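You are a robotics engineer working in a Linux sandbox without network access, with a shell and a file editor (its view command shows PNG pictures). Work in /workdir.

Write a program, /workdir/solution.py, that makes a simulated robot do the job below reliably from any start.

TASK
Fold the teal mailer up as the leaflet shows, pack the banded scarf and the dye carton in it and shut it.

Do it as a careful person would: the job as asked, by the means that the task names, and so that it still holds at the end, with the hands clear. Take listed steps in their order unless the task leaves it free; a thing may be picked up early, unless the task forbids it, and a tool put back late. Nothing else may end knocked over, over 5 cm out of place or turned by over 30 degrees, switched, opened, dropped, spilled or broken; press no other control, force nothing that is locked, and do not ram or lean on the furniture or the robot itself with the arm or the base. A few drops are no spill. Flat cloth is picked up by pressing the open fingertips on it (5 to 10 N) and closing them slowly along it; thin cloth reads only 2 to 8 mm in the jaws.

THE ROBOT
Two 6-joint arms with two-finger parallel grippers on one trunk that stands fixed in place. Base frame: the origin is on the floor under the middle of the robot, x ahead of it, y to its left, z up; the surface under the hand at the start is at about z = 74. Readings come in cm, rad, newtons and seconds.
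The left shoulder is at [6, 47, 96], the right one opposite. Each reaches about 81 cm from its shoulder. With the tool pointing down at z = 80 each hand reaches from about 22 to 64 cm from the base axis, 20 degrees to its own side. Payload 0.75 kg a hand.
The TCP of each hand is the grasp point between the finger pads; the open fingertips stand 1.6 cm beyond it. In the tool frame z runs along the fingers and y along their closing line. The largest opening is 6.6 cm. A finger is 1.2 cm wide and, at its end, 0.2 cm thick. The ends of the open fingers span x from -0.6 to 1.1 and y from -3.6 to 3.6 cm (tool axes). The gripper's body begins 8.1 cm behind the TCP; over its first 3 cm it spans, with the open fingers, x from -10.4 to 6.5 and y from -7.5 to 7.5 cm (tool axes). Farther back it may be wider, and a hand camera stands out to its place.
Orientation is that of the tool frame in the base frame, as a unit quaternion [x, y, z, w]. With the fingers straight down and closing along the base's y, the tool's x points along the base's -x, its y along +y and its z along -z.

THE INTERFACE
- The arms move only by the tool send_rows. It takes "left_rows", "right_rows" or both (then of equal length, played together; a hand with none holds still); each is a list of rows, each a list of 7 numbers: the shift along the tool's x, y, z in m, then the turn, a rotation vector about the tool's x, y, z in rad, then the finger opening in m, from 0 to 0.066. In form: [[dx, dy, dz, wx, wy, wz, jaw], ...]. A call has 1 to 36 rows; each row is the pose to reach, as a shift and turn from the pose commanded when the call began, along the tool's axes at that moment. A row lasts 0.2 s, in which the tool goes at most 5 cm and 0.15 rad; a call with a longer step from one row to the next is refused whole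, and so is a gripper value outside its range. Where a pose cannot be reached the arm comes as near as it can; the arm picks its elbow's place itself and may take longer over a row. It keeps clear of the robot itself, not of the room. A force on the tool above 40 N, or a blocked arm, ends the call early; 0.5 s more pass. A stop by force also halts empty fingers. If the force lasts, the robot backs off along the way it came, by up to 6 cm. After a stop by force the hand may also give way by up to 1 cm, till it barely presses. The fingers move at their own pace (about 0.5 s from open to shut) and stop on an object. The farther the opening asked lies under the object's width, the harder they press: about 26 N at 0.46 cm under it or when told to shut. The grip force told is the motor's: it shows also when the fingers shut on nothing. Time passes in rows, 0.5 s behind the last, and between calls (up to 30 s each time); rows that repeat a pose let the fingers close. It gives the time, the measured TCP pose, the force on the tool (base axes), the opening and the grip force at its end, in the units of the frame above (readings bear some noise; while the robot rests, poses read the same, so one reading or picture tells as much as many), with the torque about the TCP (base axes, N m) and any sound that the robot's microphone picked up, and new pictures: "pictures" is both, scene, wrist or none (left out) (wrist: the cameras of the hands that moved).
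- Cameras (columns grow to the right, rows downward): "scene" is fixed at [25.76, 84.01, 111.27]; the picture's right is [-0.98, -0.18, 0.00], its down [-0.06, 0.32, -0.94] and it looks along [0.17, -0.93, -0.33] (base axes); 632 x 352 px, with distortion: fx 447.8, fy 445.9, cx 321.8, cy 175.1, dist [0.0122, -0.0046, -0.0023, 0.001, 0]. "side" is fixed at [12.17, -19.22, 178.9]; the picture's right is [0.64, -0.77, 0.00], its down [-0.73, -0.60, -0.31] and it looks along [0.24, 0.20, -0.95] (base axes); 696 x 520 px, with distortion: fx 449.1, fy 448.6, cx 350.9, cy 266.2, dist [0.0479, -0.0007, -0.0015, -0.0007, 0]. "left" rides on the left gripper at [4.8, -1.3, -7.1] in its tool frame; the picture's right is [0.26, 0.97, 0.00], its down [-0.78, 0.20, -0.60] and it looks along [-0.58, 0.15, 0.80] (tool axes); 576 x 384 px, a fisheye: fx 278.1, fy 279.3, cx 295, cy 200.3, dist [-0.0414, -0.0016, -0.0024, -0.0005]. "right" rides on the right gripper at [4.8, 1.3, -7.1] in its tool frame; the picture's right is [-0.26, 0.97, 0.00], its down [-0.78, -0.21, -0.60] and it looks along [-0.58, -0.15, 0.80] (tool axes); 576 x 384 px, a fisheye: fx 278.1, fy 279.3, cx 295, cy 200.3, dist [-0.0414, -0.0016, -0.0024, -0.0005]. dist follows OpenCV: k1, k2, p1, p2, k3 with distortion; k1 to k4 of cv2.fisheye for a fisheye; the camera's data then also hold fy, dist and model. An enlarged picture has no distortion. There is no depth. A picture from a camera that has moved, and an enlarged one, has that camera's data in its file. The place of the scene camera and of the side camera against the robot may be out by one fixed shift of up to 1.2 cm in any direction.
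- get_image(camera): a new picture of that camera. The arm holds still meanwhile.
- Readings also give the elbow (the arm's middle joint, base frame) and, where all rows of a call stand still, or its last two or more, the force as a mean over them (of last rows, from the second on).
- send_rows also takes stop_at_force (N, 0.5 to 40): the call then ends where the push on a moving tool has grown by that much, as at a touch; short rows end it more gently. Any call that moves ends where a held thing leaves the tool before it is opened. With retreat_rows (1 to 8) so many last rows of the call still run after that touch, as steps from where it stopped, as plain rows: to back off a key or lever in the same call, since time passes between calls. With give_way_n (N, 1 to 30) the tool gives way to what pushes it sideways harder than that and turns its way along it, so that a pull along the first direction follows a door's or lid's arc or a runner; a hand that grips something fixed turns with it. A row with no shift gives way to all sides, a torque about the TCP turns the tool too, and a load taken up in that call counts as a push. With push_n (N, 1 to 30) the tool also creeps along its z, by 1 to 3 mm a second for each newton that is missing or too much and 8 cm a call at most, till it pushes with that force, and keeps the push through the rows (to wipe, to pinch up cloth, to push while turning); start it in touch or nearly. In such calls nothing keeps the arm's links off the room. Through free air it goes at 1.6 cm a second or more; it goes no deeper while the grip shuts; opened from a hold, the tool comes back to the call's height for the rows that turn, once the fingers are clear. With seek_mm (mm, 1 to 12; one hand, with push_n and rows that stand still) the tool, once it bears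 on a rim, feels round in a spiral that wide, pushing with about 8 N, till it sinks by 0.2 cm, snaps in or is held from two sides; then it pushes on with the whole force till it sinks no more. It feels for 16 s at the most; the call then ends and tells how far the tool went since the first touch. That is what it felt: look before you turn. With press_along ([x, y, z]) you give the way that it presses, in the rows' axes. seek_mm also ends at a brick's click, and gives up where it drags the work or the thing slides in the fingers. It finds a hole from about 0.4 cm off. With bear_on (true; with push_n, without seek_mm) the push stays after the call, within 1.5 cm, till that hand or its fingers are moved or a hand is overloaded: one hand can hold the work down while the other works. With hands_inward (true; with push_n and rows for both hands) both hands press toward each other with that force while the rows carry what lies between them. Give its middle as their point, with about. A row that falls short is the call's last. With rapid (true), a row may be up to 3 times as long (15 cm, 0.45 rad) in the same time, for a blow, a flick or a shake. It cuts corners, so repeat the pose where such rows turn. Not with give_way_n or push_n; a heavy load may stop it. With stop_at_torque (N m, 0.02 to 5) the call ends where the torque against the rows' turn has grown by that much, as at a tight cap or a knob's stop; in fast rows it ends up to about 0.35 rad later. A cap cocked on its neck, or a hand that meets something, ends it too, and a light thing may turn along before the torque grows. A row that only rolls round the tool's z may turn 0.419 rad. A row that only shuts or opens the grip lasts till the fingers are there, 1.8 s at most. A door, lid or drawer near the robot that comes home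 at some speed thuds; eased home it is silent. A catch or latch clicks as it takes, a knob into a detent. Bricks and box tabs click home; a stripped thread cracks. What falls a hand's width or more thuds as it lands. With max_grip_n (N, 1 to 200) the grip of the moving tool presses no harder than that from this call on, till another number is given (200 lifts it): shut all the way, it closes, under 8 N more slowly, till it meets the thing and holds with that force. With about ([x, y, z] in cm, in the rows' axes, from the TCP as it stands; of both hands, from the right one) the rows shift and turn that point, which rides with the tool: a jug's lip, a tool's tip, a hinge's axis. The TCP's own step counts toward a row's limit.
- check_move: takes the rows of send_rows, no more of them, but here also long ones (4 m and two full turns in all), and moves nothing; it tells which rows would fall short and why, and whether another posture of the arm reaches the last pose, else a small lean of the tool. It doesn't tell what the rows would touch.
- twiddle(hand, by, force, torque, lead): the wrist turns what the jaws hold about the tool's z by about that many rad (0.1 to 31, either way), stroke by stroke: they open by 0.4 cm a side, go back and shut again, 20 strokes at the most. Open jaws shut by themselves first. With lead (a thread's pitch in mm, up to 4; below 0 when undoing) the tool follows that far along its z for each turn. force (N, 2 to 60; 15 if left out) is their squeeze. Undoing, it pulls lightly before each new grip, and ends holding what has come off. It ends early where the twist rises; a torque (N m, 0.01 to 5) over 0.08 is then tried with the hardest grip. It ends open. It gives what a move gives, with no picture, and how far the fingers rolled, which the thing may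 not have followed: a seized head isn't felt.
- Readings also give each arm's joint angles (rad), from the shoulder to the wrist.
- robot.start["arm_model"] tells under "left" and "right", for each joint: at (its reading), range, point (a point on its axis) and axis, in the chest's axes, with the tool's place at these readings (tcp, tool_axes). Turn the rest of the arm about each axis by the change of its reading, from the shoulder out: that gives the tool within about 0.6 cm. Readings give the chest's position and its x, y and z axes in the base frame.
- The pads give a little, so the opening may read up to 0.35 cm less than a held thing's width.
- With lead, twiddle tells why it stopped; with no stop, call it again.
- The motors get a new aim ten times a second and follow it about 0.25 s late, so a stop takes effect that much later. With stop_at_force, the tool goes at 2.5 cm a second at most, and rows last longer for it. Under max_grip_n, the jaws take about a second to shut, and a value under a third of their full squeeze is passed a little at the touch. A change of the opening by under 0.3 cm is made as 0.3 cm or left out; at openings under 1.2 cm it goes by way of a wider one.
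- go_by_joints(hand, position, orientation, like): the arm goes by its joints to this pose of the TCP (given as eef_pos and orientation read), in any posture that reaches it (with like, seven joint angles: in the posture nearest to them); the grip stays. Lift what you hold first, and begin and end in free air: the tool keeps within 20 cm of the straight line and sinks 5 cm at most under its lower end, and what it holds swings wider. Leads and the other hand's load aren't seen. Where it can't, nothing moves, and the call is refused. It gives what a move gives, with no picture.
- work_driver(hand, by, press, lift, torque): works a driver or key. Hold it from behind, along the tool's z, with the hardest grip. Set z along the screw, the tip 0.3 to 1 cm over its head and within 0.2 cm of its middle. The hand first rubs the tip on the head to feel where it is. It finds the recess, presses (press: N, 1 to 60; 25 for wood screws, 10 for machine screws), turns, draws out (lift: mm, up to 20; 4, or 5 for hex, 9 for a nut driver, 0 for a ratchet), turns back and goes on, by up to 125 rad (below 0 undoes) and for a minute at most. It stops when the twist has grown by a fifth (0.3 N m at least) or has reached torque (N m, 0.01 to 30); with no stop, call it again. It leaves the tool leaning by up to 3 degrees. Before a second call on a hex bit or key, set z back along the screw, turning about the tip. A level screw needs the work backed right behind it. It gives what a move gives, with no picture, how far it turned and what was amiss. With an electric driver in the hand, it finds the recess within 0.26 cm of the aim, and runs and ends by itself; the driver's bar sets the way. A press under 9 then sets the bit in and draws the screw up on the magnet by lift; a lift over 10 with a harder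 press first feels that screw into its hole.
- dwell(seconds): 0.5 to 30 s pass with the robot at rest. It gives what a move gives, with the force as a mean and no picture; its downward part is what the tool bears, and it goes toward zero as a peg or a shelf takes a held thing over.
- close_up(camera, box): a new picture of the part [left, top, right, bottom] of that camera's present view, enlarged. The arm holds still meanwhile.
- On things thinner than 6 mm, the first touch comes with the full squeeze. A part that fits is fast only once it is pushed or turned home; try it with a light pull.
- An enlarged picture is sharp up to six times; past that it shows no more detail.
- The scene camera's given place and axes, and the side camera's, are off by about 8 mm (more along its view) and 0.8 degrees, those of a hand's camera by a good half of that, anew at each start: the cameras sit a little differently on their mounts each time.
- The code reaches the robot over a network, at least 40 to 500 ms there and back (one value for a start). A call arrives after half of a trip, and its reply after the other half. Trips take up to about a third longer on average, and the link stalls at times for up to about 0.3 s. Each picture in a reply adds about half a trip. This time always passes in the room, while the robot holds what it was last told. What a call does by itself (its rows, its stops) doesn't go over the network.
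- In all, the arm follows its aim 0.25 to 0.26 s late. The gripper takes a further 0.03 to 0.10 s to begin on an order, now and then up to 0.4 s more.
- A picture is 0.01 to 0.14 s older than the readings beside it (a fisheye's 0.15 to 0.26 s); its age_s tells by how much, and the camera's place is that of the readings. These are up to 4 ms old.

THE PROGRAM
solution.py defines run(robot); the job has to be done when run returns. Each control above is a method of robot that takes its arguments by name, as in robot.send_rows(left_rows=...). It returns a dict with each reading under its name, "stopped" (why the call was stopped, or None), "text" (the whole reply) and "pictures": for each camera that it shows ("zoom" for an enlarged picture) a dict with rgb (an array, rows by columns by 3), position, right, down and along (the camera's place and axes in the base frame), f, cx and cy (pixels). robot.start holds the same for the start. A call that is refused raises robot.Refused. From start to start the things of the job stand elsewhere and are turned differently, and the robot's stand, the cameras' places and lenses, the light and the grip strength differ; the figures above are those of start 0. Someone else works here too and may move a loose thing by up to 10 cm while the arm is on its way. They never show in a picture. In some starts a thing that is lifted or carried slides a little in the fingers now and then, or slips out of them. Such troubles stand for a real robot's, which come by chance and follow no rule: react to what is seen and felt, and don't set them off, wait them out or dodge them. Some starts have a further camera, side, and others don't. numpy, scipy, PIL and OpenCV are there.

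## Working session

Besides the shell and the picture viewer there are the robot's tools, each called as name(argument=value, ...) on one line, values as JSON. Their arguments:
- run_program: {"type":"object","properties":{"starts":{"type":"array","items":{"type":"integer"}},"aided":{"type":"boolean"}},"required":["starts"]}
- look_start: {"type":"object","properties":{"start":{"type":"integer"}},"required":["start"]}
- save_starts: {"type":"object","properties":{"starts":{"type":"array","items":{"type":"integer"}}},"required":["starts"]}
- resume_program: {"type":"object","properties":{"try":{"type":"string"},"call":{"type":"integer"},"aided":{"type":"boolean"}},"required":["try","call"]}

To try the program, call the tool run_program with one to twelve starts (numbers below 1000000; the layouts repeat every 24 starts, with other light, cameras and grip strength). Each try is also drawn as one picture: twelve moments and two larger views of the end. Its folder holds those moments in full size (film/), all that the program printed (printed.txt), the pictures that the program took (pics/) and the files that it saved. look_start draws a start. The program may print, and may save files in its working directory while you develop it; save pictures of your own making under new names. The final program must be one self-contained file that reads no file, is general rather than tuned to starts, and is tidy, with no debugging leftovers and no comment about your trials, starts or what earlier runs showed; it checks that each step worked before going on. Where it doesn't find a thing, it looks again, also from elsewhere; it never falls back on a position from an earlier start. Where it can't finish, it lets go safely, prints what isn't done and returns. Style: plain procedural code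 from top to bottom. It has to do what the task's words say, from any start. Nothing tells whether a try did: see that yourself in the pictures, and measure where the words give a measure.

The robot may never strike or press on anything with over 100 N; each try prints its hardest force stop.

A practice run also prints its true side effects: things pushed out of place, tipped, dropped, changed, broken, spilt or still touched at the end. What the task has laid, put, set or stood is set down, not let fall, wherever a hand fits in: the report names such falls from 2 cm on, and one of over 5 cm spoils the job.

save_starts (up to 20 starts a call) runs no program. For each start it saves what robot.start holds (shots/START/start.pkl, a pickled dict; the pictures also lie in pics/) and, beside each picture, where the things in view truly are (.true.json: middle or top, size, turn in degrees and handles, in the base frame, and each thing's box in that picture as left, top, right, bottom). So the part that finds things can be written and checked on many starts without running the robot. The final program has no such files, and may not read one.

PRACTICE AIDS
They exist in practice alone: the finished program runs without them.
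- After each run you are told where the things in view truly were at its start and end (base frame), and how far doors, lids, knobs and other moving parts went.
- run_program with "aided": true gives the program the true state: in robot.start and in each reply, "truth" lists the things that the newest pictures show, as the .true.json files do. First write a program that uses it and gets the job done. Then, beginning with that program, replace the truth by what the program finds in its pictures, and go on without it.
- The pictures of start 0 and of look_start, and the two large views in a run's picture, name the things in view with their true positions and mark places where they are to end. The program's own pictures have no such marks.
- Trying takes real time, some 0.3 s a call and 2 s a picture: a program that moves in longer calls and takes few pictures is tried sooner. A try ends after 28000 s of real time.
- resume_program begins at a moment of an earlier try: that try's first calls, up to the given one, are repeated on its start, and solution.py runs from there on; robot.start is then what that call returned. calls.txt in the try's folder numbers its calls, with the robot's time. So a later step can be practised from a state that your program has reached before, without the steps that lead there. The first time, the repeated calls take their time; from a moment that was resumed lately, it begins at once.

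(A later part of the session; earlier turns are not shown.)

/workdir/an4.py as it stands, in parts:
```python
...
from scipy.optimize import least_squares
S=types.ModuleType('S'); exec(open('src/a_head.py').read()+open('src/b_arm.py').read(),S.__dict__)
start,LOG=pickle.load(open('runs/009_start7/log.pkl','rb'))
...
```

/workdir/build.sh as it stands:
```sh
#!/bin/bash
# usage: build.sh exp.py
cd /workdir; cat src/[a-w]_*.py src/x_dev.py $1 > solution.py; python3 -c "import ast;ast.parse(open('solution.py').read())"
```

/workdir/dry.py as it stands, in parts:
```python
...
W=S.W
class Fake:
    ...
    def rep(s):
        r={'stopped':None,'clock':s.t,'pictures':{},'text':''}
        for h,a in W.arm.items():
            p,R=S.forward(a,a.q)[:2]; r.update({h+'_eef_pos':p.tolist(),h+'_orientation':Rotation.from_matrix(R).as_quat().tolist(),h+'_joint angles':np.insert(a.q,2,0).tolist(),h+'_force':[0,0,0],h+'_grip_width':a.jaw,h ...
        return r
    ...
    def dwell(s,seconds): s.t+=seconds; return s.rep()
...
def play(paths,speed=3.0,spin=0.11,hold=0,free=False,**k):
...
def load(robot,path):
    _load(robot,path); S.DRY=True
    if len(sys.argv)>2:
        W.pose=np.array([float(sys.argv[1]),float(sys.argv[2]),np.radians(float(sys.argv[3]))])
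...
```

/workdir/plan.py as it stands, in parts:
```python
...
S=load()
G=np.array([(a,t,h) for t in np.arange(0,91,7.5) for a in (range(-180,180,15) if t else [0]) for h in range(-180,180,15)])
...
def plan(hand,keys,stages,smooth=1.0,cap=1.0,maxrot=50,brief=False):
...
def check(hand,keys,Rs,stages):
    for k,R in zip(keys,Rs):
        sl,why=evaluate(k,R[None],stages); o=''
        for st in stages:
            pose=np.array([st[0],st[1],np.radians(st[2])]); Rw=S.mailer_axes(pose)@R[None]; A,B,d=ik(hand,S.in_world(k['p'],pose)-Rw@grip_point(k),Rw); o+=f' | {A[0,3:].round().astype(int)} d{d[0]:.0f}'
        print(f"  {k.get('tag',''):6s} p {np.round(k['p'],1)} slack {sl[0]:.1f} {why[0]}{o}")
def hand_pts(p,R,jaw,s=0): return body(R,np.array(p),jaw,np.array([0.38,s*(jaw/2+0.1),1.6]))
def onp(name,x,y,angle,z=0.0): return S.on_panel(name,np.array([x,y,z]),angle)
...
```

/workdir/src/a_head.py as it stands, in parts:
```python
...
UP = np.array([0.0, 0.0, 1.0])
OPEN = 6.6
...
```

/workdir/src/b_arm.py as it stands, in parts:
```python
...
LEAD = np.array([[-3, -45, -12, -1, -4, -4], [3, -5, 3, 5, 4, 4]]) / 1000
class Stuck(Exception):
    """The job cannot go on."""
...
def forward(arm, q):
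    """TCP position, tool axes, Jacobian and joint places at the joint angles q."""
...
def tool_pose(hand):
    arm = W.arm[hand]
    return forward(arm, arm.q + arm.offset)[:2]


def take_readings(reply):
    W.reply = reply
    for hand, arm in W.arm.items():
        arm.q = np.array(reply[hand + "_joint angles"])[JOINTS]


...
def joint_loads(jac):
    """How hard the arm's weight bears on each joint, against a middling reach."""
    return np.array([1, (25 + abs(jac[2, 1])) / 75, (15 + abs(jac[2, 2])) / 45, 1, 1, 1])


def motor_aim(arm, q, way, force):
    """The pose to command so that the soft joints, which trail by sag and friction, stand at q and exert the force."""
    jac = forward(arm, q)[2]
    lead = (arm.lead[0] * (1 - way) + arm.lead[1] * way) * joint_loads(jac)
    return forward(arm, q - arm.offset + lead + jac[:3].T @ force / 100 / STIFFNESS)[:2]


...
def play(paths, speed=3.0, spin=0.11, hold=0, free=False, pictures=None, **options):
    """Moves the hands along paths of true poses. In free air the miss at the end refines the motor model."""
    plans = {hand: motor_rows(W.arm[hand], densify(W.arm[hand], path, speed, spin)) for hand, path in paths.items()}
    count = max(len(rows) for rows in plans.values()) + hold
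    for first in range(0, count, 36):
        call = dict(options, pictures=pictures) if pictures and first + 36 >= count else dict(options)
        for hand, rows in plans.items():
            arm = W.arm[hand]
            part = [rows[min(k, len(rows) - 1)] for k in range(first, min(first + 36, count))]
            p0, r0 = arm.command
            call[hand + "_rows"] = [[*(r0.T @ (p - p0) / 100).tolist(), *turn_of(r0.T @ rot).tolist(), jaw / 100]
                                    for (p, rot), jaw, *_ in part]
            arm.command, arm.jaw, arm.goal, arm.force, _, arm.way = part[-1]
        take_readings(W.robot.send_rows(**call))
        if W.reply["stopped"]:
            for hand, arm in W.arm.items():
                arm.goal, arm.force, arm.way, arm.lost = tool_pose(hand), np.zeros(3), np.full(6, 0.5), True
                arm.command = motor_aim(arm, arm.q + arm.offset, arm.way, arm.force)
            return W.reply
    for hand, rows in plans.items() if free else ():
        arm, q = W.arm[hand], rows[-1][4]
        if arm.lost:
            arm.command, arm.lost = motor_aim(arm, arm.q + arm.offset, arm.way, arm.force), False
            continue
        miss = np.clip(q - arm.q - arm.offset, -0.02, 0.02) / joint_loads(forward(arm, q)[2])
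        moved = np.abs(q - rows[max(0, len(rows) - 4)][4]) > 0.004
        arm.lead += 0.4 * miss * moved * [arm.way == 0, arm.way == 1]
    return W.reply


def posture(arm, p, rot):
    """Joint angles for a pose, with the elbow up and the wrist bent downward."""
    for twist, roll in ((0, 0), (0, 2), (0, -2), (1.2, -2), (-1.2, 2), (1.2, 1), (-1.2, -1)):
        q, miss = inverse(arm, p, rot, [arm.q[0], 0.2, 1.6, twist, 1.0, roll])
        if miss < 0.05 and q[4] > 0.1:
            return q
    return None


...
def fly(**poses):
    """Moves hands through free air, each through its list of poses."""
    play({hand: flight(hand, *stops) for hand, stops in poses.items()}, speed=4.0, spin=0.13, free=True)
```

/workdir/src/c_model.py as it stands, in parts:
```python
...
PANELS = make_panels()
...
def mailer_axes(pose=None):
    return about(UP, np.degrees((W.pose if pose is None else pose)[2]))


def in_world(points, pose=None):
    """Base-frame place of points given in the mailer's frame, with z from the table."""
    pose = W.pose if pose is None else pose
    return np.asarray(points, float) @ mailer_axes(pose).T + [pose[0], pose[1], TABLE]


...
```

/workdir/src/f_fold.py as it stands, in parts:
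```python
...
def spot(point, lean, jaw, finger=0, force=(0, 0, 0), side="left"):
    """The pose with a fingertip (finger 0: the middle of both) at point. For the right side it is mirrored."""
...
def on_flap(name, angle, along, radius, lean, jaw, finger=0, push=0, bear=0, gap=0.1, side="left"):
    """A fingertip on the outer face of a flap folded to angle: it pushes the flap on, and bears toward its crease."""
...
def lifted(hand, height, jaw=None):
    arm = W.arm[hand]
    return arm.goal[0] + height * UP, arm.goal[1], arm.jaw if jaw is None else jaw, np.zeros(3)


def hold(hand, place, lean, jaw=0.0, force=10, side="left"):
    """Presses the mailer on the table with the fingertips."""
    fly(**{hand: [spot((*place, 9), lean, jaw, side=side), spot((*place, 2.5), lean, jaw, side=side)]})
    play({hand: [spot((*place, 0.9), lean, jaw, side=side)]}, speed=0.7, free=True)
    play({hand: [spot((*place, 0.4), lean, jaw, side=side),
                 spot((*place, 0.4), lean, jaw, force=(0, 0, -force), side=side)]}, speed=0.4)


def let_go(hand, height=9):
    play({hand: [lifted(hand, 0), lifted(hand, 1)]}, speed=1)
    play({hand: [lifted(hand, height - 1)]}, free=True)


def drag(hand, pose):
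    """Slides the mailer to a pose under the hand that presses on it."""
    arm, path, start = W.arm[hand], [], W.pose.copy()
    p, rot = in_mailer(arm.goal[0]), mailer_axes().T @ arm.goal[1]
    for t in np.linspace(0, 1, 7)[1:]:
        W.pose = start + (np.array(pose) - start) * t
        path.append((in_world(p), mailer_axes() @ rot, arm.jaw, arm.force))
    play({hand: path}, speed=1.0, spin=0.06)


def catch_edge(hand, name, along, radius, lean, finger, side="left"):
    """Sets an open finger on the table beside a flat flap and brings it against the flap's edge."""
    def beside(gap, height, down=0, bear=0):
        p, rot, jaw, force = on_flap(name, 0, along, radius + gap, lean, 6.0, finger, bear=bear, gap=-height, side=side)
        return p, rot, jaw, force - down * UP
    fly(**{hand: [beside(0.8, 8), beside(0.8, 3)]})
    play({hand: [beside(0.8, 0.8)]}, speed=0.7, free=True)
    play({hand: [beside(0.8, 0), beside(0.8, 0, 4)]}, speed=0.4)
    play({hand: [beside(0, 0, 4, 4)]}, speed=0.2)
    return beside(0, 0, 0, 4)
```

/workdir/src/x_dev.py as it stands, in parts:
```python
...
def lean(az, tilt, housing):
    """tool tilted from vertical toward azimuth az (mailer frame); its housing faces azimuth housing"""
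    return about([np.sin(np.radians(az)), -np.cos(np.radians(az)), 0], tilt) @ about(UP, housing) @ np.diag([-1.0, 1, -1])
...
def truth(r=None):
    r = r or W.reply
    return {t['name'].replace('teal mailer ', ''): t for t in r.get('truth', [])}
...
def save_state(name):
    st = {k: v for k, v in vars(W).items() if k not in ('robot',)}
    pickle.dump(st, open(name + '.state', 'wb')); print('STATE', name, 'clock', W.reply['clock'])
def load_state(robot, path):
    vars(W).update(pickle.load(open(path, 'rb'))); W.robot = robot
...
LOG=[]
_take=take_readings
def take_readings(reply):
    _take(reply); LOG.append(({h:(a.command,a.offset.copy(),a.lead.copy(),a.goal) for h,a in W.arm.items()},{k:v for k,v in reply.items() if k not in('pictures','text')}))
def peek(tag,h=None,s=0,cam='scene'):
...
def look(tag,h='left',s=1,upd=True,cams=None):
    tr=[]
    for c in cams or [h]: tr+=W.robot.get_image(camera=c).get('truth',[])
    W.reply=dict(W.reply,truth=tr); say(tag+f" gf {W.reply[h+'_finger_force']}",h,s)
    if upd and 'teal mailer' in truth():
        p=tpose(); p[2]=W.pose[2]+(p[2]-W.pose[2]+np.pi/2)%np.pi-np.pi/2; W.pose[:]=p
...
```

```bash
cd /workdir && python3 - <<'E'
import re
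s=open('src/b_arm.py').read()
s=s.replace("""        miss = np.clip(q - arm.q - arm.offset, -0.02, 0.02) / joint_loads(forward(arm, q)[2])
        moved = np.abs(q - rows[max(0, len(rows) - 4)][4]) > 0.004
        arm.lead += 0.4 * miss * moved * [arm.way == 0, arm.way == 1]
""","""        if np.linalg.norm(tool_pose(hand)[0] - arm.goal[0]) < 1.5:
            miss = np.clip(q - arm.q - arm.offset, -0.015, 0.015) / joint_loads(forward(arm, q)[2])
            moved = np.abs(q - rows[max(0, len(rows) - 4)][4]) > 0.004
            arm.lead = np.clip(arm.lead + 0.4 * miss * moved * [arm.way == 0, arm.way == 1], LEAD - 0.02, LEAD + 0.02)
""")
open('src/b_arm.py','w').write(s)
s=open('src/f_fold.py').read()
i=s.index('def catch_edge')
s=s[:i]+'''def lift_edge(hand, name, along, radius, lean, finger, side="left"):
    """Sets an open finger on the table beside a flat flap, bears against the flap's edge and lifts it a little."""
    def beside(gap, height, down=0, bear=0):
        p, rot, jaw, force = on_flap(name, 0, along, radius + gap, lean, 6.0, finger, bear=bear, gap=-height, side=side)
        return p, rot, jaw, force - down * UP
    fly(**{hand: [beside(0.8, 8), beside(0.8, 2.5)]})
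    for _ in range(4):
        play({hand: [beside(0.8, 0.6)]}, speed=0.7, free=True)
        play({hand: [beside(0.8, 0), beside(0.8, 0, 6), beside(0.4, 0, 6), beside(0, 0, 6, 8)]}, speed=0.3)
        play({hand: [beside(0, 0, 0, 8), on_flap(name, 10, along, radius, lean, 6.0, finger, bear=8, gap=0, side=side)]},
             speed=0.3)
        print('bite', W.reply[hand + "_finger_force"])
        if W.reply[hand + "_finger_force"] > 1.2:
            return
        play({hand: [beside(0, 2), beside(0.8, 2)]}, speed=1)
    raise Stuck(f"the {name} could not be lifted")


'''
open('src/f_fold.py','w').write(s)
E
cat >> src/x_dev.py <<'E'

def see(tag,h='left',s=0,upd=True):
    look(tag,h,s,upd=upd,cams=['scene','side'])
    for n,t in truth().items() if upd else ():
        if 'now' in t:
            k=n.replace(' wall top',' top').replace(' wall','').replace('lid wing','wing').replace('lid tuck','tuck').replace('tuck flap','tuck')
            if k in PANELS: W.angle[k]=t['now']
            else: print('??',n)
E
cat > exp/e20.py <<'E'
def back1():
    h='left'; n='left back ear'
    hold('right',(6.5,4.5),(165,30,90),0,12)
    L=(0,9,90)
    lift_edge(h,n,8.3,5.17,L,1)
    play({h:[on_flap(n,a,8.3,5.17,L,6.0,1,bear=b,gap=0) for a,b in ((20,6),(35,4))]},speed=0.5)
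    play({h:[on_flap(n,35,8.3,5.5,L,6.0,1,gap=0),on_flap(n,30,8.3,6.5,L,6.0,1,gap=0)]},speed=1); W.angle[n]=12; see('ear')
    L=(0,57,90)
    play({'right':[lifted('right',0),lifted('right',1)]},speed=1)
    fly(left=[spot((-17,8.3,4),(0,20,90),OPEN,1),spot((-16,9,1.7),L,OPEN,1)])
    hold('right',(6.5,0),(120,37.5,150),0,12)
    play({h:[spot((-15.2,9.5,0.6),L,OPEN,1)]},free=True,speed=0.6)
    play({h:[spot((-15.2,9.5,0.12),L,OPEN,1,(0,0,-1.5)),spot((-12,10,0.12),L,OPEN,1,(0,0,-1.5)),spot((-9.6,10.4,0.2),L,OPEN,1)]},speed=0.7); see('under',s=1,upd=False)
    P=[(10,-8,5.0,(0,65,79)),(25,-7.3,5.4,(-5,77,60)),(45,-7,5.6,(-11,79,35)),(70,-7,5.6,(-13,79,14)),(85,-7,5.6,(-14,76,7)),(100,-7,5.6,(-14,73,0))]
    play({h:[on_flap('back',a,x,r,l,OPEN,1) for a,x,r,l in P]},speed=1.2,hold=5); see('up',s=1,upd=False)
    play({h:[on_flap('back',a,-7,5.6,l,OPEN,1) for a,l in ((70,(-13,79,14)),(42,(-11,79,35)))]+[on_flap('back',40,-18,5.8,(-11,79,35),OPEN,1)]},speed=1.5); W.angle['back']=50; see('back1')
    fly(left=[spot((-20,0,12),(0,45,35),OPEN,1)])
def front1():
    h='right'
    drag('right',W.pose+[39.5-W.pose[0],0,0]); see('dragged','right')
    let_go('right'); fly(right=[spot((14,-5,12),(148,16,180),6.0)])
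    hold('left',(3,2),(0,22.5,165),0,12)
    L=(148,16,180)
    lift_edge(h,'front',7,6.2,L,1)
    P=[(20,6.2,6,L),(35,6.2,4,L),(50,6.15,2,(145,19,180)),(65,5.9,0,(142,21,180)),(80,5.5,0,(140,23,180))]
    play({h:[on_flap('front',a,7,r,l,6.0,1,bear=b,gap=0) for a,r,b,l in P]},speed=0.7,hold=2); see('f',h,s=1,upd=False)
    play({h:[on_flap('front',55,7,6.1,L,6.0,1),on_flap('front',33,7,7.0,L,6.0,1),spot((8,-11.5,9),L,6.0,1)]},speed=1.5); W.angle['front']=41; see('front1',h)
    let_go('left')
def front2():
    h='left'
    fly(left=[spot((-4,-4,14),(45,20,80),6.0)])
    hold('right',(18,0),(-150,27,30),OPEN,12); see('held','right')
    a0=W.angle['front']; L=(90,20,0)
    fly(left=[spot((0,-11.5,11),L,6.0,-1),on_flap('front',a0-10,0,7.2,L,6.0,-1)])
    P=[(a0-6,6.3,0,0),(65,5.9,1,0),(85,5.4,2,1),(105,5.3,3,3),(125,5.3,3,3),(140,5.3,3,2),(153,5.3,3,2)]
    for part in (P[:4],P[4:]):
        play({h:[on_flap('front',a,0,r,L,6.0,-1,n,b) for a,r,n,b in part]},speed=1,hold=2); see('f',s=-1,upd=False)
    robot=W.robot; robot.dwell(seconds=4)
    play({h:[on_flap('front',a,0,5.5,L,6.0,-1) for a in (150,130,110,90,75)]+[spot((0,-8,9),L,6.0,-1)]},speed=1.5); W.angle['front']=87; see('front2')
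    fly(left=[spot((-18,-5,12),(0,45,35),OPEN,1)])
def back2():
    h='left'; a0=W.angle['back']; L=(-11,79,35)
    fly(left=[on_flap('back',a0-8,-19,5.8,L,OPEN,1)])
    play({h:[on_flap('back',a0-8,-7.3,5.6,L,OPEN,1)]},speed=2)
    P=[(70,(-25,76,5),1,1),(90,(-40,70,-28),2,3),(110,(-60,60,-58),3,4),(130,(-63,60,-60),3,3),(152,(-68,58,-62),3,2)]
    for part in (P[:3],P[3:]):
        play({h:[on_flap('back',a,-7.3,5.4,l,OPEN,1,n,b) for a,l,n,b in part]},speed=1,hold=2); see('b',s=1,upd=False)
    W.robot.dwell(seconds=4)
    play({h:[on_flap('back',a,-7.3,5.5,l,OPEN,1) for a,l,n,b in P[::-1]]+[on_flap('back',70,-19,5.6,P[0][1],OPEN,1)]},speed=1.5); W.angle['back']=87; see('back2')
def run(robot):
  try:
    load_state(robot,'/workdir/runs/023_start7/cal.state'); take_readings(robot.start)
    back1(); save_state('back1'); front1(); save_state('front1'); front2(); save_state('front2'); back2(); save_state('back2')
  finally: pickle.dump((robot.start,LOG),open('log.pkl','wb'))
E
sed -i "s/h+'_finger_force':0}/h+'_finger_force':3}/" dry.py; ./build.sh exp/e20.py && time python3 dry.py
```

```text
bite 3
back1:632 :: l rail/table -0.2
back1:633 :: l rail/table 0.9
front1:641 lift_edge:494 :: r HAND 3.6
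front1:641 lift_edge:496 :: r HAND 3.3
front1:641 lift_edge:497 :: r HAND 2.7
front1:641 lift_edge:498 :: r HAND 2.7
bite 3
front1:643 :: r HAND 1.5
front1:644 :: r HAND 1.6
front1:645 let_go:476 :: l HAND 3.2
front2:648 :: l HAND 0.2
front2:649 hold:468 :: r HAND 0.6
back2:661 :: l rail/table 0.9
time 131
real	0m3.772s
user	0m3.912s
sys	0m0.119s
```

```bash
cd /workdir && cat > p2.py <<'E'
from plan import *
ST=[(34,10,-90),(33,20.5,-90)]
oth=hand_pts((6.5,0,0.3),S.lean(120,37.5,150),0)
keys=[]
for a,x,r in ((0,-9.6,4.8),(10,-8,5.0),(25,-7.3,5.4),(45,-7,5.6),(70,-7,5.6),(100,-7,5.6)):
    an={'back':a if a else 2,'left back ear':12}
    keys.append(dict(tag=str(a),p=onp('back',x,5.65+r,an,-0.1) if a else np.array([x,10.4,0.12]),jaw=6.6,s=1,angle=an,other=oth,cons=lambda R,G:(G[:,1]>45)&(abs(G[:,0])<50)))
plan('left',keys,ST,smooth=0.5)
for a,l in zip(keys,[(0,57,90),(0,60,85),(-5,70,65),(-11,79,35),(-13,79,14),(-14,73,0)]): check('left',[a],[S.lean(*l)],ST)
ST=[(39.5,10,-90),(39.5,20.5,-90)]
L=[S.lean(148,16,180),S.lean(140,23,180)]
keys=[({'back':50,'front':0},hand_pts((7,-12,0),L[0],6,1)),({'back':50,'front':80},hand_pts((7,-6.7,5.4),L[1],6,1))]
for p in ((3,2),(1,2),(0,3),(2,4)):
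  for lo,hi in ((60,180),(-60,60),(-180,-60)):
      plan('left',[dict(p=np.array([*p,0.3]),jaw=0,both=True,angle=a,cons=lambda R,G:(G[:,1]<50)&(G[:,2]>=lo)&(G[:,2]<hi),other=o) for a,o in keys],ST,smooth=100,cap=1.2,brief=True)
E
time python3 p2.py
```

```text
  0      p [-9.6 10.4  0.1] lean(-30.0, 60.0, 60.0) slack -0.0 f+/lbe q456 [ 59  79 -46] [ 51  83 -54]
  10     p [-8.  10.6  0.8] lean(-15.0, 52.5, 60.0) slack -0.3 f+/lbe q456 [ 66  60 -57] [ 60  65 -66]
  25     p [-7.3 10.6  2.2] lean(15.0, 52.5, 75.0) slack -0.2 f+/lbe q456 [102  39 -81] [ 92  47 -88]
  45     p [-7.   9.8  3.9] lean(-15.0, 75.0, 45.0) slack 0.2 rail/lw q456 [ 81  78 -86] [ 69  84 -91]
  70     p [-7.   7.8  5.3] lean(-30.0, 82.5, 15.0) slack 0.7 rail/lw q456 [  72   94 -100] [  61   99 -107]
  100    p [-7.   4.9  5.7] lean(-15.0, 75.0, 15.0) slack 0.7 rail/lw q456 [  84   76 -125] [  69   82 -130]
  0      p [-9.6 10.4  0.1] slack -0.6 f+/lbe | [ 84  54 -51] d41 | [ 74  61 -58] d38
  10     p [-8.  10.6  0.8] slack -0.5 f+/lbe | [ 87  56 -58] d41 | [ 77  63 -64] d38
  25     p [-7.3 10.6  2.2] slack -0.6 f+/lbe | [ 88  68 -77] d42 | [ 76  74 -82] d40
  45     p [-7.   9.8  3.9] slack -0.1 f+/lw | [  87   79 -105] d42 | [  74   85 -110] d40
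  70     p [-7.   7.8  5.3] slack 0.4 cam/lbe | [  86   80 -127] d40 | [  72   85 -132] d38
  100    p [-7.   4.9  5.7] slack 0.6 cam/lbe | [  84   74 -142] d37 | [  70   79 -147] d35
         p [3.  2.  0.3] lean(0.0, 22.5, 165.0) slack 0.8 cam/HAND q456 [28 37 95] [37 33 76]
         p [3.  2.  0.3] lean(15.0, 37.5, 45.0) slack 0.5 rail/HAND q456 [ 74  21 -72] [ 85  27 -95]
         p [3.  2.  0.3] lean(0.0, 22.5, -180.0) slack 0.6 cam/HAND q456 [ 29  37 110] [37 33 90]
         p [1.  2.  0.3] lean(0.0, 15.0, 165.0) slack 1.2 rail/lid q456 [ 17  42 105] [22 36 89]
         p [1.  2.  0.3] lean(15.0, 30.0, 45.0) slack 1.1 cam/front q456 [ 48  23 -46] [ 63  24 -74]
         p [1.  2.  0.3] lean(0.0, 15.0, -180.0) slack 1.0 rail/HAND q456 [ 17  42 120] [ 22  36 104]
         p [0.  3.  0.3] lean(15.0, 15.0, 165.0) slack 1.3 rail/lid q456 [ 14  37 107] [20 31 89]
         p [0.  3.  0.3] lean(15.0, 22.5, 30.0) slack 1.3 rail/front q456 [ 26  30 -41] [ 38  27 -64]
         p [0.  3.  0.3] lean(15.0, 15.0, -165.0) slack 1.6 rail/HAND q456 [ 14  37 137] [ 21  31 119]
         p [2.  4.  0.3] lean(30.0, 22.5, 165.0) slack 0.7 rail/front q456 [ 15  26 106] [31 20 79]
         p [2.  4.  0.3] lean(15.0, 30.0, 30.0) slack 0.8 rail/lid q456 [ 43  25 -56] [ 58  26 -83]
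         p [2.  4.  0.3] lean(30.0, 22.5, -180.0) slack 0.7 rail/front q456 [ 15  26 121] [32 20 94]
real	0m5.966s
user	0m6.140s
sys	0m0.147s
```

```bash
cd /workdir && python3 - <<'E'
s=open('exp/e20.py').read()
s=s.replace("P=[(10,-8,5.0,(0,65,79)),(25,-7.3,5.4,(-5,77,60)),","P=[(10,-8,5.0,(-12,56,68)),(25,-7.3,5.4,(-8,62,60)),")
s=s.replace("    L=(0,57,90)\n","    L=(-15,57,75)\n")
s=s.replace("hold('left',(3,2),(0,22.5,165),0,12)","hold('left',(2,2.5),(5,18,175),0,14)")
s=s.replace("fly(left=[spot((-4,-4,14),(45,20,80),6.0)])","fly(left=[spot((-8,-6,14),(45,20,80),6.0)],right=[spot((19,-3,12),(180,25,100),OPEN)])")
open('exp/e20.py','w').write(s)
E
./build.sh exp/e20.py && time python3 dry.py && python3 dry.py 33 20.5 -90
```

```text
bite 3
back1:633 :: l rail/table 0.9
front1:641 lift_edge:496 :: r HAND 3.9
front1:641 lift_edge:497 :: r HAND 2.9
front1:641 lift_edge:498 :: r HAND 2.9
bite 3
front1:643 :: r HAND 1.6
front1:644 :: r HAND 1.6
front1:645 let_go:476 :: l HAND 3.0
front2:648 :: l HAND 2.6, r HAND 2.5
back2:661 :: l rail/table 0.9
time 130
back1:620 hold:468 :: r HAND 0.2
back1:620 hold:469 :: r HAND 0.4
back1:620 hold:470 :: r HAND 1.4
back1:622 lift_edge:494 :: l HAND 3.4
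bite 3
back1:628 hold:468 :: r rail/bench 2.2
back1:628 hold:469 :: r rail/bench 2.2
back1:628 hold:470 :: r rail/bench 2.2
back1:633 :: l rail/table 0.9
front1:637 drag:486 right UNREACHABLE
time 44
real	0m3.534s
user	0m3.767s
sys	0m0.128s
Traceback (most recent call last):
  File "solution.py", line 670, in run
    back1(); save_state('back1'); front1(); save_state('front1'); front2(); save_state('front2'); back2(); save_state('back2')
                                  ~~~~~~^^
  File "solution.py", line 637, in front1
    drag('right',W.pose+[39.5-W.pose[0],0,0]); see('dragged','right')
    ~~~~^^^^^^^^^^^^^^^^^^^^^^^^^^^^^^^^^^^^^
  File "solution.py", line 486, in drag
    play({hand: path}, speed=1.0, spin=0.06)
    ~~~~^^^^^^^^^^^^^^^^^^^^^^^^^^^^^^^^^^^^
  File "/workdir/dry.py", line 23, in play
    try: plans[h]=S.motor_rows(W.arm[h],S.densify(W.arm[h],p,speed,spin))
                  ~~~~~~~~~~~~^^^^^^^^^^^^^^^^^^^^^^^^^^^^^^^^^^^^^^^^^^^
  File "solution.py", line 167, in motor_rows
    raise Stuck("a pose is out of the arm's reach")
S.Stuck: a pose is out of the arm's reach
```

```bash
cd /workdir && python3 - <<'E'
s=open('exp/e20.py').read()
s=s.replace("""    drag('right',W.pose+[39.5-W.pose[0],0,0]); see('dragged','right')
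    let_go('right'); fly(right=[spot((14,-5,12),(148,16,180),6.0)])
    hold('left',(2,2.5),(5,18,175),0,14)
""","""    let_go('right'); fly(right=[spot((19,-6,12),(148,16,180),6.0)])
    hold('left',(2,2.5),(5,18,175),0,14)
    drag('left',W.pose+[39.5-W.pose[0],0,0]); see('dragged','left')
""")
s=s.replace(",(65,5.9,0,(142,21,180)),(80,5.5,0,(140,23,180))]",",(62,6.0,0,(145,19,180))]").replace("on_flap('front',55,7,6.1,L,6.0,1),on_flap('front',33,7,7.0,L,6.0,1),spot((8,-11.5,9),L,6.0,1)]","on_flap('front',45,7,6.2,L,6.0,1),on_flap('front',25,7,7.0,L,6.0,1),spot((12,-12,9),L,6.0,1)]").replace("W.angle['front']=41","W.angle['front']=30")
s=s.replace("fly(left=[spot((-8,-6,14),(45,20,80),6.0)],right=[spot((19,-3,12),(180,25,100),OPEN)])","fly(right=[spot((20,-3,12),(180,25,100),OPEN)]); fly(left=[spot((-4,-6,14),(45,20,80),6.0)])")
s=s.replace("def back1():\n","def back1():\n    fly(left=[spot((-16,4,12),(0,9,90),6.0,1)])\n")
open('exp/e20.py','w').write(s)
E
./build.sh exp/e20.py && time python3 dry.py && python3 dry.py 33 20.5 -90
```

```text
bite 3
back1:634 :: l rail/table 0.9
front1:642 lift_edge:496 :: r HAND 3.9
front1:642 lift_edge:497 :: r HAND 2.9
front1:642 lift_edge:498 :: r HAND 2.9
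bite 3
front1:644 :: r HAND 1.9
front1:645 :: r HAND 2.1
front2:652 :: l rail/bench 1.9
back2:662 :: l rail/table 0.9
time 134
bite 3
back1:629 hold:468 :: r rail/bench 2.2
back1:629 hold:469 :: r rail/bench 2.2
back1:629 hold:470 :: r rail/bench 2.2
back1:634 :: l rail/table 0.9
front1:638 let_go:475 :: r rail/bench 2.2
front1:638 let_go:476 :: r rail/bench 2.3
front1:642 lift_edge:496 :: r HAND 3.9
front1:642 lift_edge:497 right UNREACHABLE
time 67
real	0m4.305s
user	0m4.203s
sys	0m0.130s
Traceback (most recent call last):
  File "solution.py", line 671, in run
    back1(); save_state('back1'); front1(); save_state('front1'); front2(); save_state('front2'); back2(); save_state('back2')
                                  ~~~~~~^^
  File "solution.py", line 642, in front1
    lift_edge(h,'front',7,6.2,L,1)
    ~~~~~~~~~^^^^^^^^^^^^^^^^^^^^^
  File "solution.py", line 497, in lift_edge
    play({hand: [beside(0.8, 0), beside(0.8, 0, 6), beside(0.4, 0, 6), beside(0, 0, 6, 8)]}, speed=0.3)
    ~~~~^^^^^^^^^^^^^^^^^^^^^^^^^^^^^^^^^^^^^^^^^^^^^^^^^^^^^^^^^^^^^^^^^^^^^^^^^^^^^^^^^^^^^^^^^^^^^^^
  File "/workdir/dry.py", line 23, in play
    try: plans[h]=S.motor_rows(W.arm[h],S.densify(W.arm[h],p,speed,spin))
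                  ~~~~~~~~~~~~^^^^^^^^^^^^^^^^^^^^^^^^^^^^^^^^^^^^^^^^^^^
  File "solution.py", line 167, in motor_rows
    raise Stuck("a pose is out of the arm's reach")
S.Stuck: a pose is out of the arm's reach
```

resume_program(try="023_start7", call=9, aided=true)

```text
start 7: the program ran to its end; ended at 166 s after 80 calls; force stops 1, the hardest at 40 N; side effects: order box right inner is still touched; picture: runs/029_start7/film.png
truly, at the start (base frame, cm): teal mailer middle [35.8, 9.8, 74.1], turned -86.0 degrees; banded scarf middle [40.0, -25.9, 75.8], turned 88.0 degrees; teal mailer inside top [36.2, 9.9, 74.3], turned -86.0 degrees; dye carton middle [49.9, -26.9, 75.8], turned 79.0 degrees; teal mailer left outer wall middle [34.9, 22.3, 74.1], turned to -0.0 degrees (shut 90.0, open 0.0); teal mailer left back ear middle [43.6, 21.9, 74.1], turned to 0.0 degrees (shut 90.0, open 0.0); teal mailer back wall middle [44.6, 10.5, 74.1], turned to -0.0 degrees (shut 90.0, open 0.0); teal mailer left wall top middle [34.6, 25.8, 74.1], turned to 0.0 degrees (shut 90.0, open 0.0); teal mailer left front ear middle [26.3, 20.6, 74.1], turned to -0.0 degrees (shut 90.0, open 0.0); teal mailer front wall middle [27.1, 9.2, 74.1], turned to 0.0 degrees (shut 90.0, open 0.0); teal mailer left inner wall middle [34.4, 29.2, 74.1], turned to 0.0 degrees (shut 90.0, open 0.0); teal mailer left lid wing middle [52.5, 21.6, 74.1], turned to 0.0 degrees (shut 90.0, open 0.0); teal mailer lid middle [53.2, 11.1, 74.1], turned to -0.0 degrees (shut 90.0, open 0.0); goods board middle [45.0, -26.4, 74.4], turned 84.0 degrees; teal mailer right back ear middle [45.3, -1.0, 74.1], turned to 0.0 degrees (shut 90.0, open 0.0); teal mailer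 right outer wall middle [36.7, -2.6, 74.1], turned to -0.0 degrees (shut 90.0, open 0.0)
truly, at the end (base frame, cm): teal mailer middle [36.2, 10.2, 74.2], turned -85.0 degrees; banded scarf middle [40.0, -25.9, 75.8], turned 88.0 degrees; teal mailer inside top [36.6, 10.3, 74.3], turned -85.0 degrees; dye carton middle [49.9, -26.9, 75.8], turned 79.0 degrees; teal mailer right inner wall middle [37.8, -9.1, 74.1], turned to 0.8 degrees (shut 90.0, open 0.0); teal mailer right wall top middle [37.5, -5.7, 74.1], turned to -0.7 degrees (shut 90.0, open 0.0); teal mailer right outer wall middle [37.2, -2.2, 74.1], turned to -0.0 degrees (shut 90.0, open 0.0); teal mailer right back ear middle [45.1, -0.6, 76.1], turned to 0.1 degrees (shut 90.0, open 0.0); teal mailer right front ear middle [28.5, -1.9, 74.2], turned to 1.2 degrees (shut 90.0, open 0.0); teal mailer left inner wall middle [34.7, 29.6, 74.2], turned to -0.0 degrees (shut 90.0, open 0.0); teal mailer left back ear middle [42.9, 22.2, 76.5], turned to 12.1 degrees (shut 90.0, open 0.0); teal mailer left wall top middle [35.0, 26.2, 74.2], turned to -0.0 degrees (shut 90.0, open 0.0); teal mailer left lid wing middle [50.1, 21.9, 81.7], turned to -1.5 degrees (shut 90.0, open 0.0); teal mailer left outer wall middle [35.2, 22.7, 74.2], turned to 0.1 degrees (shut 90.0, open 0.0); teal mailer right lid wing middle [51.8, 0.9, 81.7], turned to -0.0 degrees (shut 90.0, open 0.0); goods board middle [45.0, -26.4, 74.4], turned 84.0 degrees
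truly, parts that move: teal mailer left outer wall turns from 90 (shut) to 0 (open) degrees: -0 at the start, -0 to 0.3 on the way, 0.1 at the end; teal mailer left back ear turns from 90 (shut) to 0 (open) degrees: 0 at the start, 0 to 30.1 on the way, 12.1 at the end; teal mailer back wall turns from 90 (shut) to 0 (open) degrees: -0 at the start, -0 to 96.9 on the way, 39.8 at the end; teal mailer left wall top turns from 90 (shut) to 0 (open) degrees: 0 at the start, 0 to 0 on the way, -0 at the end; teal mailer left front ear turns from 90 (shut) to 0 (open) degrees: -0 at the start, -0 to -0 on the way, 0 at the end; teal mailer front wall turns from 90 (shut) to 0 (open) degrees: 0 at the start, 0 to 0.2 on the way, 0 at the end; teal mailer left inner wall turns from 90 (shut) to 0 (open) degrees: 0 at the start, 0 to 0 on the way, -0 at the end; teal mailer left lid wing turns from 90 (shut) to 0 (open) degrees: 0 at the start, -1.6 to 0 on the way, -1.5 at the end
bite 6.7
[45] ear gf 0.1 l:tip [-11.41   8.41   3.74] F [ 7.24  9.58 -3.7 ] g 6.01 lbe=10 | M [-0.09  0.11  0.1 ] yaw -0 tilt 0  
[61] under gf 0.2 l:tip [-10.06  10.57   0.09] F [-9.36 -6.81  8.9 ] g 6.57 bw=1 lbe=24 | M [-0.09  0.11  0.1 ] yaw 0 tilt 0  
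[66] up gf 0.3 l:tip [-7.13  5.54  5.63] F [  0.89  10.76 -10.2 ] g 6.6 bw=97 lbe=12 llw=-1 rfe=1 row=1 | M [-0.1   0.01  0.1 ] yaw 0 tilt 0  
[71] back1 gf 0.0 l:tip [-17.89   7.6    5.89] F [ 0.65  2.26 -7.1 ] g 6.6 bw=45 lbe=12 llw=-1 rfe=1 row=1 | M [-0.1   0.01  0.1 ] yaw 0 tilt 0  
STATE back1 clock 73.0
[90] dragged gf 5.7 l:tip [ 1.75 -0.74  0.3 ] F [ -5.27 -10.03  24.7 ] g 0.15 bw=43 lbe=12 rfe=1 | M [-0.15 -3.3   0.1 ] yaw -0 tilt 0 STOP stopped in row 4 (left hand): the force on the tool passed its limit at 40 N (the readings 
bite 6.4
[101] f gf 0.1 r:tip [ 7.09 -8.7   5.11] F [10.96 -7.64  0.7 ] g 5.98 bw=43 lbe=12 rfe=1 | M [-0.1   0.01  0.1 ] yaw -0 tilt 0  
[104] front1 gf 0.1 r:tip [11.98 -9.06  9.49] F [-12.73   6.77  -4.1 ] g 5.98 bw=43 lbe=12 rfe=1 | M [-0.1   0.01  0.1 ] yaw -0 tilt 0  
STATE front1 clock 107.1
[121] held gf 0.2 r:tip [17.84 -0.04  0.52] F [  8.77 -14.45  29.9 ] g 6.6 bw=42 lbe=12 rfe=1 | M [-0.2   0.02  0.2 ] yaw 0 tilt 0  
[129] f gf 0.1 l:tip [-0.61 -4.09  8.93] F [-8.09 -4.91  1.8 ] g 6.01 bw=42 lbe=12 rfe=1 riw=1 rwt=-1 | M [0.  0.  0.2] yaw 1 tilt 0  
[132] f gf 0.1 l:tip [-0.38 -0.81  6.09] F [-8.64 -5.57  2.6 ] g 6.01 bw=42 lbe=12 llw=-1 rfe=1 riw=1 rwt=-1 | M [0.  0.  0.2] yaw 1 tilt 0  
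[141] front2 gf 0.0 l:tip [ 0.19 -4.8  14.35] F [-1.   -0.02 -7.5 ] g 6.01 bw=42 rfe=1 riw=1 rwt=-1 | M [0.  0.  0.2] yaw 1 tilt 0  
STATE front2 clock 144.8
[152] b gf 0.1 l:tip [-8.01  3.74  8.18] F [ -5.16 -10.52   3.  ] g 6.6 bw=40 lbe=12 llw=-2 rfe=1 riw=1 rwt=-1 | M [0.  0.  0.2] yaw 0 tilt 0  
[155] b gf 0.1 l:tip [-7.93  1.32  6.17] F [0.95 3.03 2.8 ] g 6.6 bw=40 lbe=12 llw=-2 rfe=1 riw=1 rwt=-1 | M [0.  0.  0.2] yaw 0 tilt 0  
[166] back2 gf 0.1 l:tip [-19.89   5.24  11.17] F [ 1.76  8.18 -7.3 ] g 6.6 lbe=12 llw=-2 rfe=1 riw=1 rwt=-1 | M [0.  0.  0.2] yaw 0 tilt 0  
STATE back2 clock 165.6
```

```bash
cd /workdir && cat > an10.py <<'E'
import pickle,sys,numpy as np,chk
S=chk.load(); np.set_printoptions(precision=1,suppress=True,linewidth=200)
st,L=pickle.load(open(f'runs/{sys.argv[1]}/log.pkl','rb')); h=sys.argv[2]
t0,t1=float(sys.argv[3]),float(sys.argv[4])
for a,r in L:
    if t0<=r['clock']<=t1: print(f"{r['clock']:.0f}",'cmd-read',a[h][0][0]-r[h+'_eef_pos'],'goal',a[h][3][0],'F',r[h+'_force'],(r['stopped'] or '')[:300],[ (k,r[k]) for k in r if not any(k.startswith(p) for p in ('left','right','chest','clock','stopped','truth'))])
E
python3 an10.py 029_start7 left 78 135
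```

```text
78 cmd-read [0.1 0.1 0.8] goal [31.9 29.3 88.7] F [6.9, 0.0, -4.1]  []
85 cmd-read [-0.  -0.1  0.1] goal [38.5  9.  77.9] F [2.3, -2.7, 4.1]  []
86 cmd-read [ 0.  -0.2  0.1] goal [38.5  9.  76.3] F [3.2, -2.9, 3.6]  []
88 cmd-read [-1.5  1.6 -3.3] goal [38.5  9.  75.8] F [2.9, -2.4, 30.1]  []
90 cmd-read [ 1.9  1.6 -3.4] goal [42.1  9.  75.8] F [-10.4, 4.5, 24.7] stopped in row 4 (left hand): the force on the tool passed its limit at 40 N (the readings are from after the stop); the commanded pose is now the measured one [('stops so far', '1, the hardest at 40 N')]
92 cmd-read [ 0.5 -0.4  1.3] goal [38.9  9.  75.7] F [7.4, -6.6, 0.1]  [('stops so far', '1, the hardest at 40 N')]
93 cmd-read [ 0.5 -0.4  1.3] goal [38.9  9.  75.7] F [7.7, -5.7, 1.5]  [('stops so far', '1, the hardest at 40 N')]
96 cmd-read [ 0.5 -0.4  1.3] goal [38.9  9.  75.7] F [7.1, -4.4, -0.7]  [('stops so far', '1, the hardest at 40 N')]
98 cmd-read [ 0.6 -0.4  1.3] goal [38.9  9.  75.7] F [5.9, -3.5, 0.7]  [('stops so far', '1, the hardest at 40 N')]
101 cmd-read [ 0.6 -0.5  1.2] goal [38.9  9.  75.7] F [4.5, -3.3, 0.6]  [('stops so far', '1, the hardest at 40 N')]
104 cmd-read [ 0.6 -0.5  1.2] goal [38.9  9.  75.7] F [4.9, -3.2, 0.2]  [('stops so far', '1, the hardest at 40 N')]
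106 cmd-read [ 0.9 -0.6  2.5] goal [38.9  9.  76.7] F [8.1, -7.6, -6.3]  [('stops so far', '1, the hardest at 40 N')]
107 cmd-read [ 1.1 -0.6  3. ] goal [38.9  9.  84.7] F [-0.5, 0.2, -5.5]  [('stops so far', '1, the hardest at 40 N')]
111 cmd-read [ 0.6 -0.5  2.5] goal [38.9  9.  84.7] F [1.5, -0.8, -5.7]  [('stops so far', '1, the hardest at 40 N')]
115 cmd-read [-0.  -0.2  1.3] goal [29.8 13.8 89.6] F [6.7, -8.2, -1.5]  [('stops so far', '1, the hardest at 40 N')]
118 cmd-read [ 0.1 -0.3  1.3] goal [29.8 13.8 89.6] F [5.0, -7.0, -2.2]  [('stops so far', '1, the hardest at 40 N')]
119 cmd-read [ 0.1 -0.3  1.3] goal [29.8 13.8 89.6] F [4.4, -7.3, -2.1]  [('stops so far', '1, the hardest at 40 N')]
121 cmd-read [ 0.1 -0.3  1.3] goal [29.8 13.8 89.6] F [5.0, -6.3, -1.7]  [('stops so far', '1, the hardest at 40 N')]
126 cmd-read [-0.7 -0.2 -4.3] goal [25.9  9.  75.2] F [1.1, -2.9, 3.9]  [('stops so far', '1, the hardest at 40 N')]
129 cmd-read [-0.1 -0.7 -3.9] goal [34.1  9.7 81.9] F [-5.5, 7.7, 1.8]  [('stops so far', '1, the hardest at 40 N')]
132 cmd-read [-0.2 -0.5 -3.7] goal [37.5  9.9 79.3] F [-6.2, 8.2, 2.6]  [('stops so far', '1, the hardest at 40 N')]
```

```bash
cd /workdir && python3 - <<'E'
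s=open('src/b_arm.py').read()
old=s[s.index('    for hand, rows in plans.items() if free else ():'):s.index('def posture')]
new='''    for hand, rows in plans.items() if free else ():
        arm, q = W.arm[hand], rows[-1][4]
        if arm.lost or np.linalg.norm(tool_pose(hand)[0] - arm.goal[0]) > 1.5:
            print("resync", hand, tool_pose(hand)[0] - arm.goal[0])
            arm.command, arm.lost = motor_aim(arm, arm.q + arm.offset, arm.way, arm.force), False
        else:
            miss = np.clip(q - arm.q - arm.offset, -0.015, 0.015) / joint_loads(forward(arm, q)[2])
            moved = np.abs(q - rows[max(0, len(rows) - 4)][4]) > 0.004
            arm.lead = np.clip(arm.lead + 0.4 * miss * moved * [arm.way == 0, arm.way == 1], LEAD - 0.02, LEAD + 0.02)
    return W.reply


'''
s=s.replace(old,new); open('src/b_arm.py','w').write(s)
s=open('src/x_dev.py').read()
s=s.replace("    _take(reply); LOG.append(","    odd=[l for l in reply.get('text','').split('\\n') if l.strip() and not l.startswith(('left_','right_','chest','clock','truth','stops so far','picture'))]\n    if odd: print('  TEXT',' / '.join(odd)[:260])\n    _take(reply); LOG.append(")
open('src/x_dev.py','w').write(s)
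s=open('src/f_fold.py').read()
s=s.replace("path.append((in_world(p), mailer_axes() @ rot, arm.jaw, arm.force))","path.append((in_world(p), mailer_axes() @ rot, arm.jaw, arm.force))")
open('src/f_fold.py','w').write(s)
s=open('exp/e20.py').read()
s=s.replace("""    hold('left',(2,2.5),(5,18,175),0,14)
    drag('left',W.pose+[39.5-W.pose[0],0,0]); see('dragged','left')
""","""    hold('left',(2,2.5),(5,18,175),0,5)
    drag('left',W.pose+[39.5-W.pose[0],0,0]); see('dragged','left')
    play({'left':[(*W.arm['left'].goal,0,-12*UP)]})
""")
s=s.replace("load_state(robot,'/workdir/runs/023_start7/cal.state')","load_state(robot,'/workdir/runs/029_start7/back1.state')").replace("back1(); save_state('back1'); ","")
open('exp/e20.py','w').write(s)
E
./build.sh exp/e20.py; grep -n " 73.0 s" runs/029_start7/calls.txt
```

```text
37:37 73.0 s send_rows
```

resume_program(try="029_start7", call=37, aided=true)

```text
start 7: the program crashed; ended at 121 s after 27 calls; force stops 1, the hardest at 40 N; side effects: order box is still touched; picture: runs/030_start7/film.png
truly, at the start (base frame, cm): teal mailer middle [35.8, 9.8, 74.1], turned -86.0 degrees; banded scarf middle [40.0, -25.9, 75.8], turned 88.0 degrees; teal mailer inside top [36.2, 9.9, 74.3], turned -86.0 degrees; dye carton middle [49.9, -26.9, 75.8], turned 79.0 degrees; teal mailer left outer wall middle [34.9, 22.3, 74.1], turned to -0.0 degrees (shut 90.0, open 0.0); teal mailer left back ear middle [43.6, 21.9, 74.1], turned to 0.0 degrees (shut 90.0, open 0.0); teal mailer back wall middle [44.6, 10.5, 74.1], turned to -0.0 degrees (shut 90.0, open 0.0); teal mailer left wall top middle [34.6, 25.8, 74.1], turned to 0.0 degrees (shut 90.0, open 0.0); teal mailer left front ear middle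 [26.3, 20.6, 74.1], turned to -0.0 degrees (shut 90.0, open 0.0); teal mailer front wall middle [27.1, 9.2, 74.1], turned to 0.0 degrees (shut 90.0, open 0.0); teal mailer left inner wall middle [34.4, 29.2, 74.1], turned to 0.0 degrees (shut 90.0, open 0.0); teal mailer left lid wing middle [52.5, 21.6, 74.1], turned to 0.0 degrees (shut 90.0, open 0.0); teal mailer lid middle [53.2, 11.1, 74.1], turned to -0.0 degrees (shut 90.0, open 0.0); goods board middle [45.0, -26.4, 74.4], turned 84.0 degrees; teal mailer right back ear middle [45.3, -1.0, 74.1], turned to 0.0 degrees (shut 90.0, open 0.0); teal mailer right outer wall middle [36.7, -2.6, 74.1], turned to -0.0 degrees (shut 90.0, open 0.0)
truly, at the end (base frame, cm): teal mailer middle [40.1, 9.5, 74.1], turned -80.0 degrees; banded scarf middle [40.0, -25.9, 75.8], turned 88.0 degrees; teal mailer inside top [40.5, 9.6, 74.3], turned -80.0 degrees; dye carton middle [49.9, -26.9, 75.8], turned 79.0 degrees; teal mailer back wall middle [48.0, 10.9, 76.2], turned to 40.6 degrees (shut 90.0, open 0.0); teal mailer right front ear middle [33.5, -3.3, 74.2], turned to 1.0 degrees (shut 90.0, open 0.0); teal mailer front wall middle [31.4, 8.0, 74.2], turned to 0.8 degrees (shut 90.0, open 0.0); teal mailer right outer wall middle [42.2, -2.8, 74.2], turned to 0.0 degrees (shut 90.0, open 0.0); teal mailer right back ear middle [49.9, -0.5, 76.1], turned to 0.1 degrees (shut 90.0, open 0.0); teal mailer left outer wall middle [38.0, 21.8, 74.2], turned to 0.1 degrees (shut 90.0, open 0.0); teal mailer left back ear middle [45.6, 22.1, 76.5], turned to 11.9 degrees (shut 90.0, open 0.0); teal mailer lid middle [54.5, 12.0, 81.8], turned to -0.1 degrees (shut 90.0, open 0.0); teal mailer right wall top middle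 [42.8, -6.2, 74.2], turned to -0.1 degrees (shut 90.0, open 0.0); teal mailer left front ear middle [29.6, 19.3, 74.2], turned to 0.2 degrees (shut 90.0, open 0.0); teal mailer left wall top middle [37.4, 25.3, 74.2], turned to -0.1 degrees (shut 90.0, open 0.0); teal mailer right lid wing middle [56.3, 1.6, 81.8], turned to 0.0 degrees (shut 90.0, open 0.0)
truly, parts that move: teal mailer left outer wall turns from 90 (shut) to 0 (open) degrees: -0 at the start, -0 to 0.6 on the way, 0.1 at the end; teal mailer left back ear turns from 90 (shut) to 0 (open) degrees: 0 at the start, 0 to 30.1 on the way, 11.9 at the end; teal mailer back wall turns from 90 (shut) to 0 (open) degrees: -0 at the start, -0 to 96.9 on the way, 40.6 at the end; teal mailer left wall top turns from 90 (shut) to 0 (open) degrees: 0 at the start, -0.1 to 0 on the way, -0.1 at the end; teal mailer left front ear turns from 90 (shut) to 0 (open) degrees: -0 at the start, -0 to 0.2 on the way, 0.2 at the end; teal mailer front wall turns from 90 (shut) to 0 (open) degrees: 0 at the start, 0 to 0.9 on the way, 0.8 at the end; teal mailer left inner wall turns from 90 (shut) to 0 (open) degrees: 0 at the start, 0 to 0 on the way, 0 at the end; teal mailer left lid wing turns from 90 (shut) to 0 (open) degrees: 0 at the start, -0.8 to 0 on the way, -0.8 at the end
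n about the tool's z of: [5.236, -0.873]
  TEXT left joints allow a turn about the tool's z of: [5.236, -0.873]
  TEXT left joints allow a turn about the tool's z of: [5.236, -0.873]
[90] dragged gf 25.3 l:tip [2.29 1.62 0.35] F [ -9.5  -14.33  19.5 ] g 0.0 bw=41 lbe=12 rfe=1 | M [ 0.44 -0.84  0.1 ] yaw -0 tilt 0  
  TEXT left joints allow a turn about the tool's z of: [5.236, -0.873]
  TEXT right joints allow a turn about the tool's z of: [3.491, -2.443]
  TEXT right joints allow a turn about the tool's z of: [3.491, -2.443]
  TEXT right joints allow a turn about the tool's z of: [3.665, -2.443]
  TEXT right joints allow a turn about the tool's z of: [3.665, -2.443] / stopped in row 5 (left hand): the force on the tool passed its limit at 40 N (the readings are from after the stop); the commanded pose is now the measured one
bite 0.1
  TEXT right joints allow a turn about the tool's z of: [3.491, -2.443]
  TEXT right joints allow a turn about the tool's z of: [3.491, -2.443]
resync right [-0.08 -0.2  -0.38]
  TEXT right joints allow a turn about the tool's z of: [3.665, -2.443]
  TEXT right joints allow a turn about the tool's z of: [3.665, -2.443]
bite 0.1
  TEXT right joints allow a turn about the tool's z of: [3.491, -2.443]
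  TEXT right joints allow a turn about the tool's z of: [3.491, -2.443]
  TEXT right joints allow a turn about the tool's z of: [3.665, -2.443]
  TEXT right joints allow a turn about the tool's z of: [3.665, -2.443]
bite 0.1
  TEXT right joints allow a turn about the tool's z of: [3.491, -2.443]
  TEXT right joints allow a turn about the tool's z of: [3.491, -2.443]
  TEXT right joints allow a turn about the tool's z of: [3.665, -2.443]
  TEXT right joints allow a turn about the tool's z of: [3.665, -2.443]
bite 0.1
  TEXT right joints allow a turn about the tool's z of: [3.491, -2.443]
Traceback (most recent call last):
  File "solution.py", line 674, in run
    front1(); save_state('front1'); front2(); save_state('front2'); back2(); save_state('back2')
    ~~~~~~^^
  File "solution.py", line 645, in front1
    lift_edge(h,'front',7,6.2,L,1)
    ~~~~~~~~~^^^^^^^^^^^^^^^^^^^^^
  File "solution.py", line 504, in lift_edge
    raise Stuck(f"the {name} could not be lifted")
<run_path>.Stuck: the front could not be lifted
```

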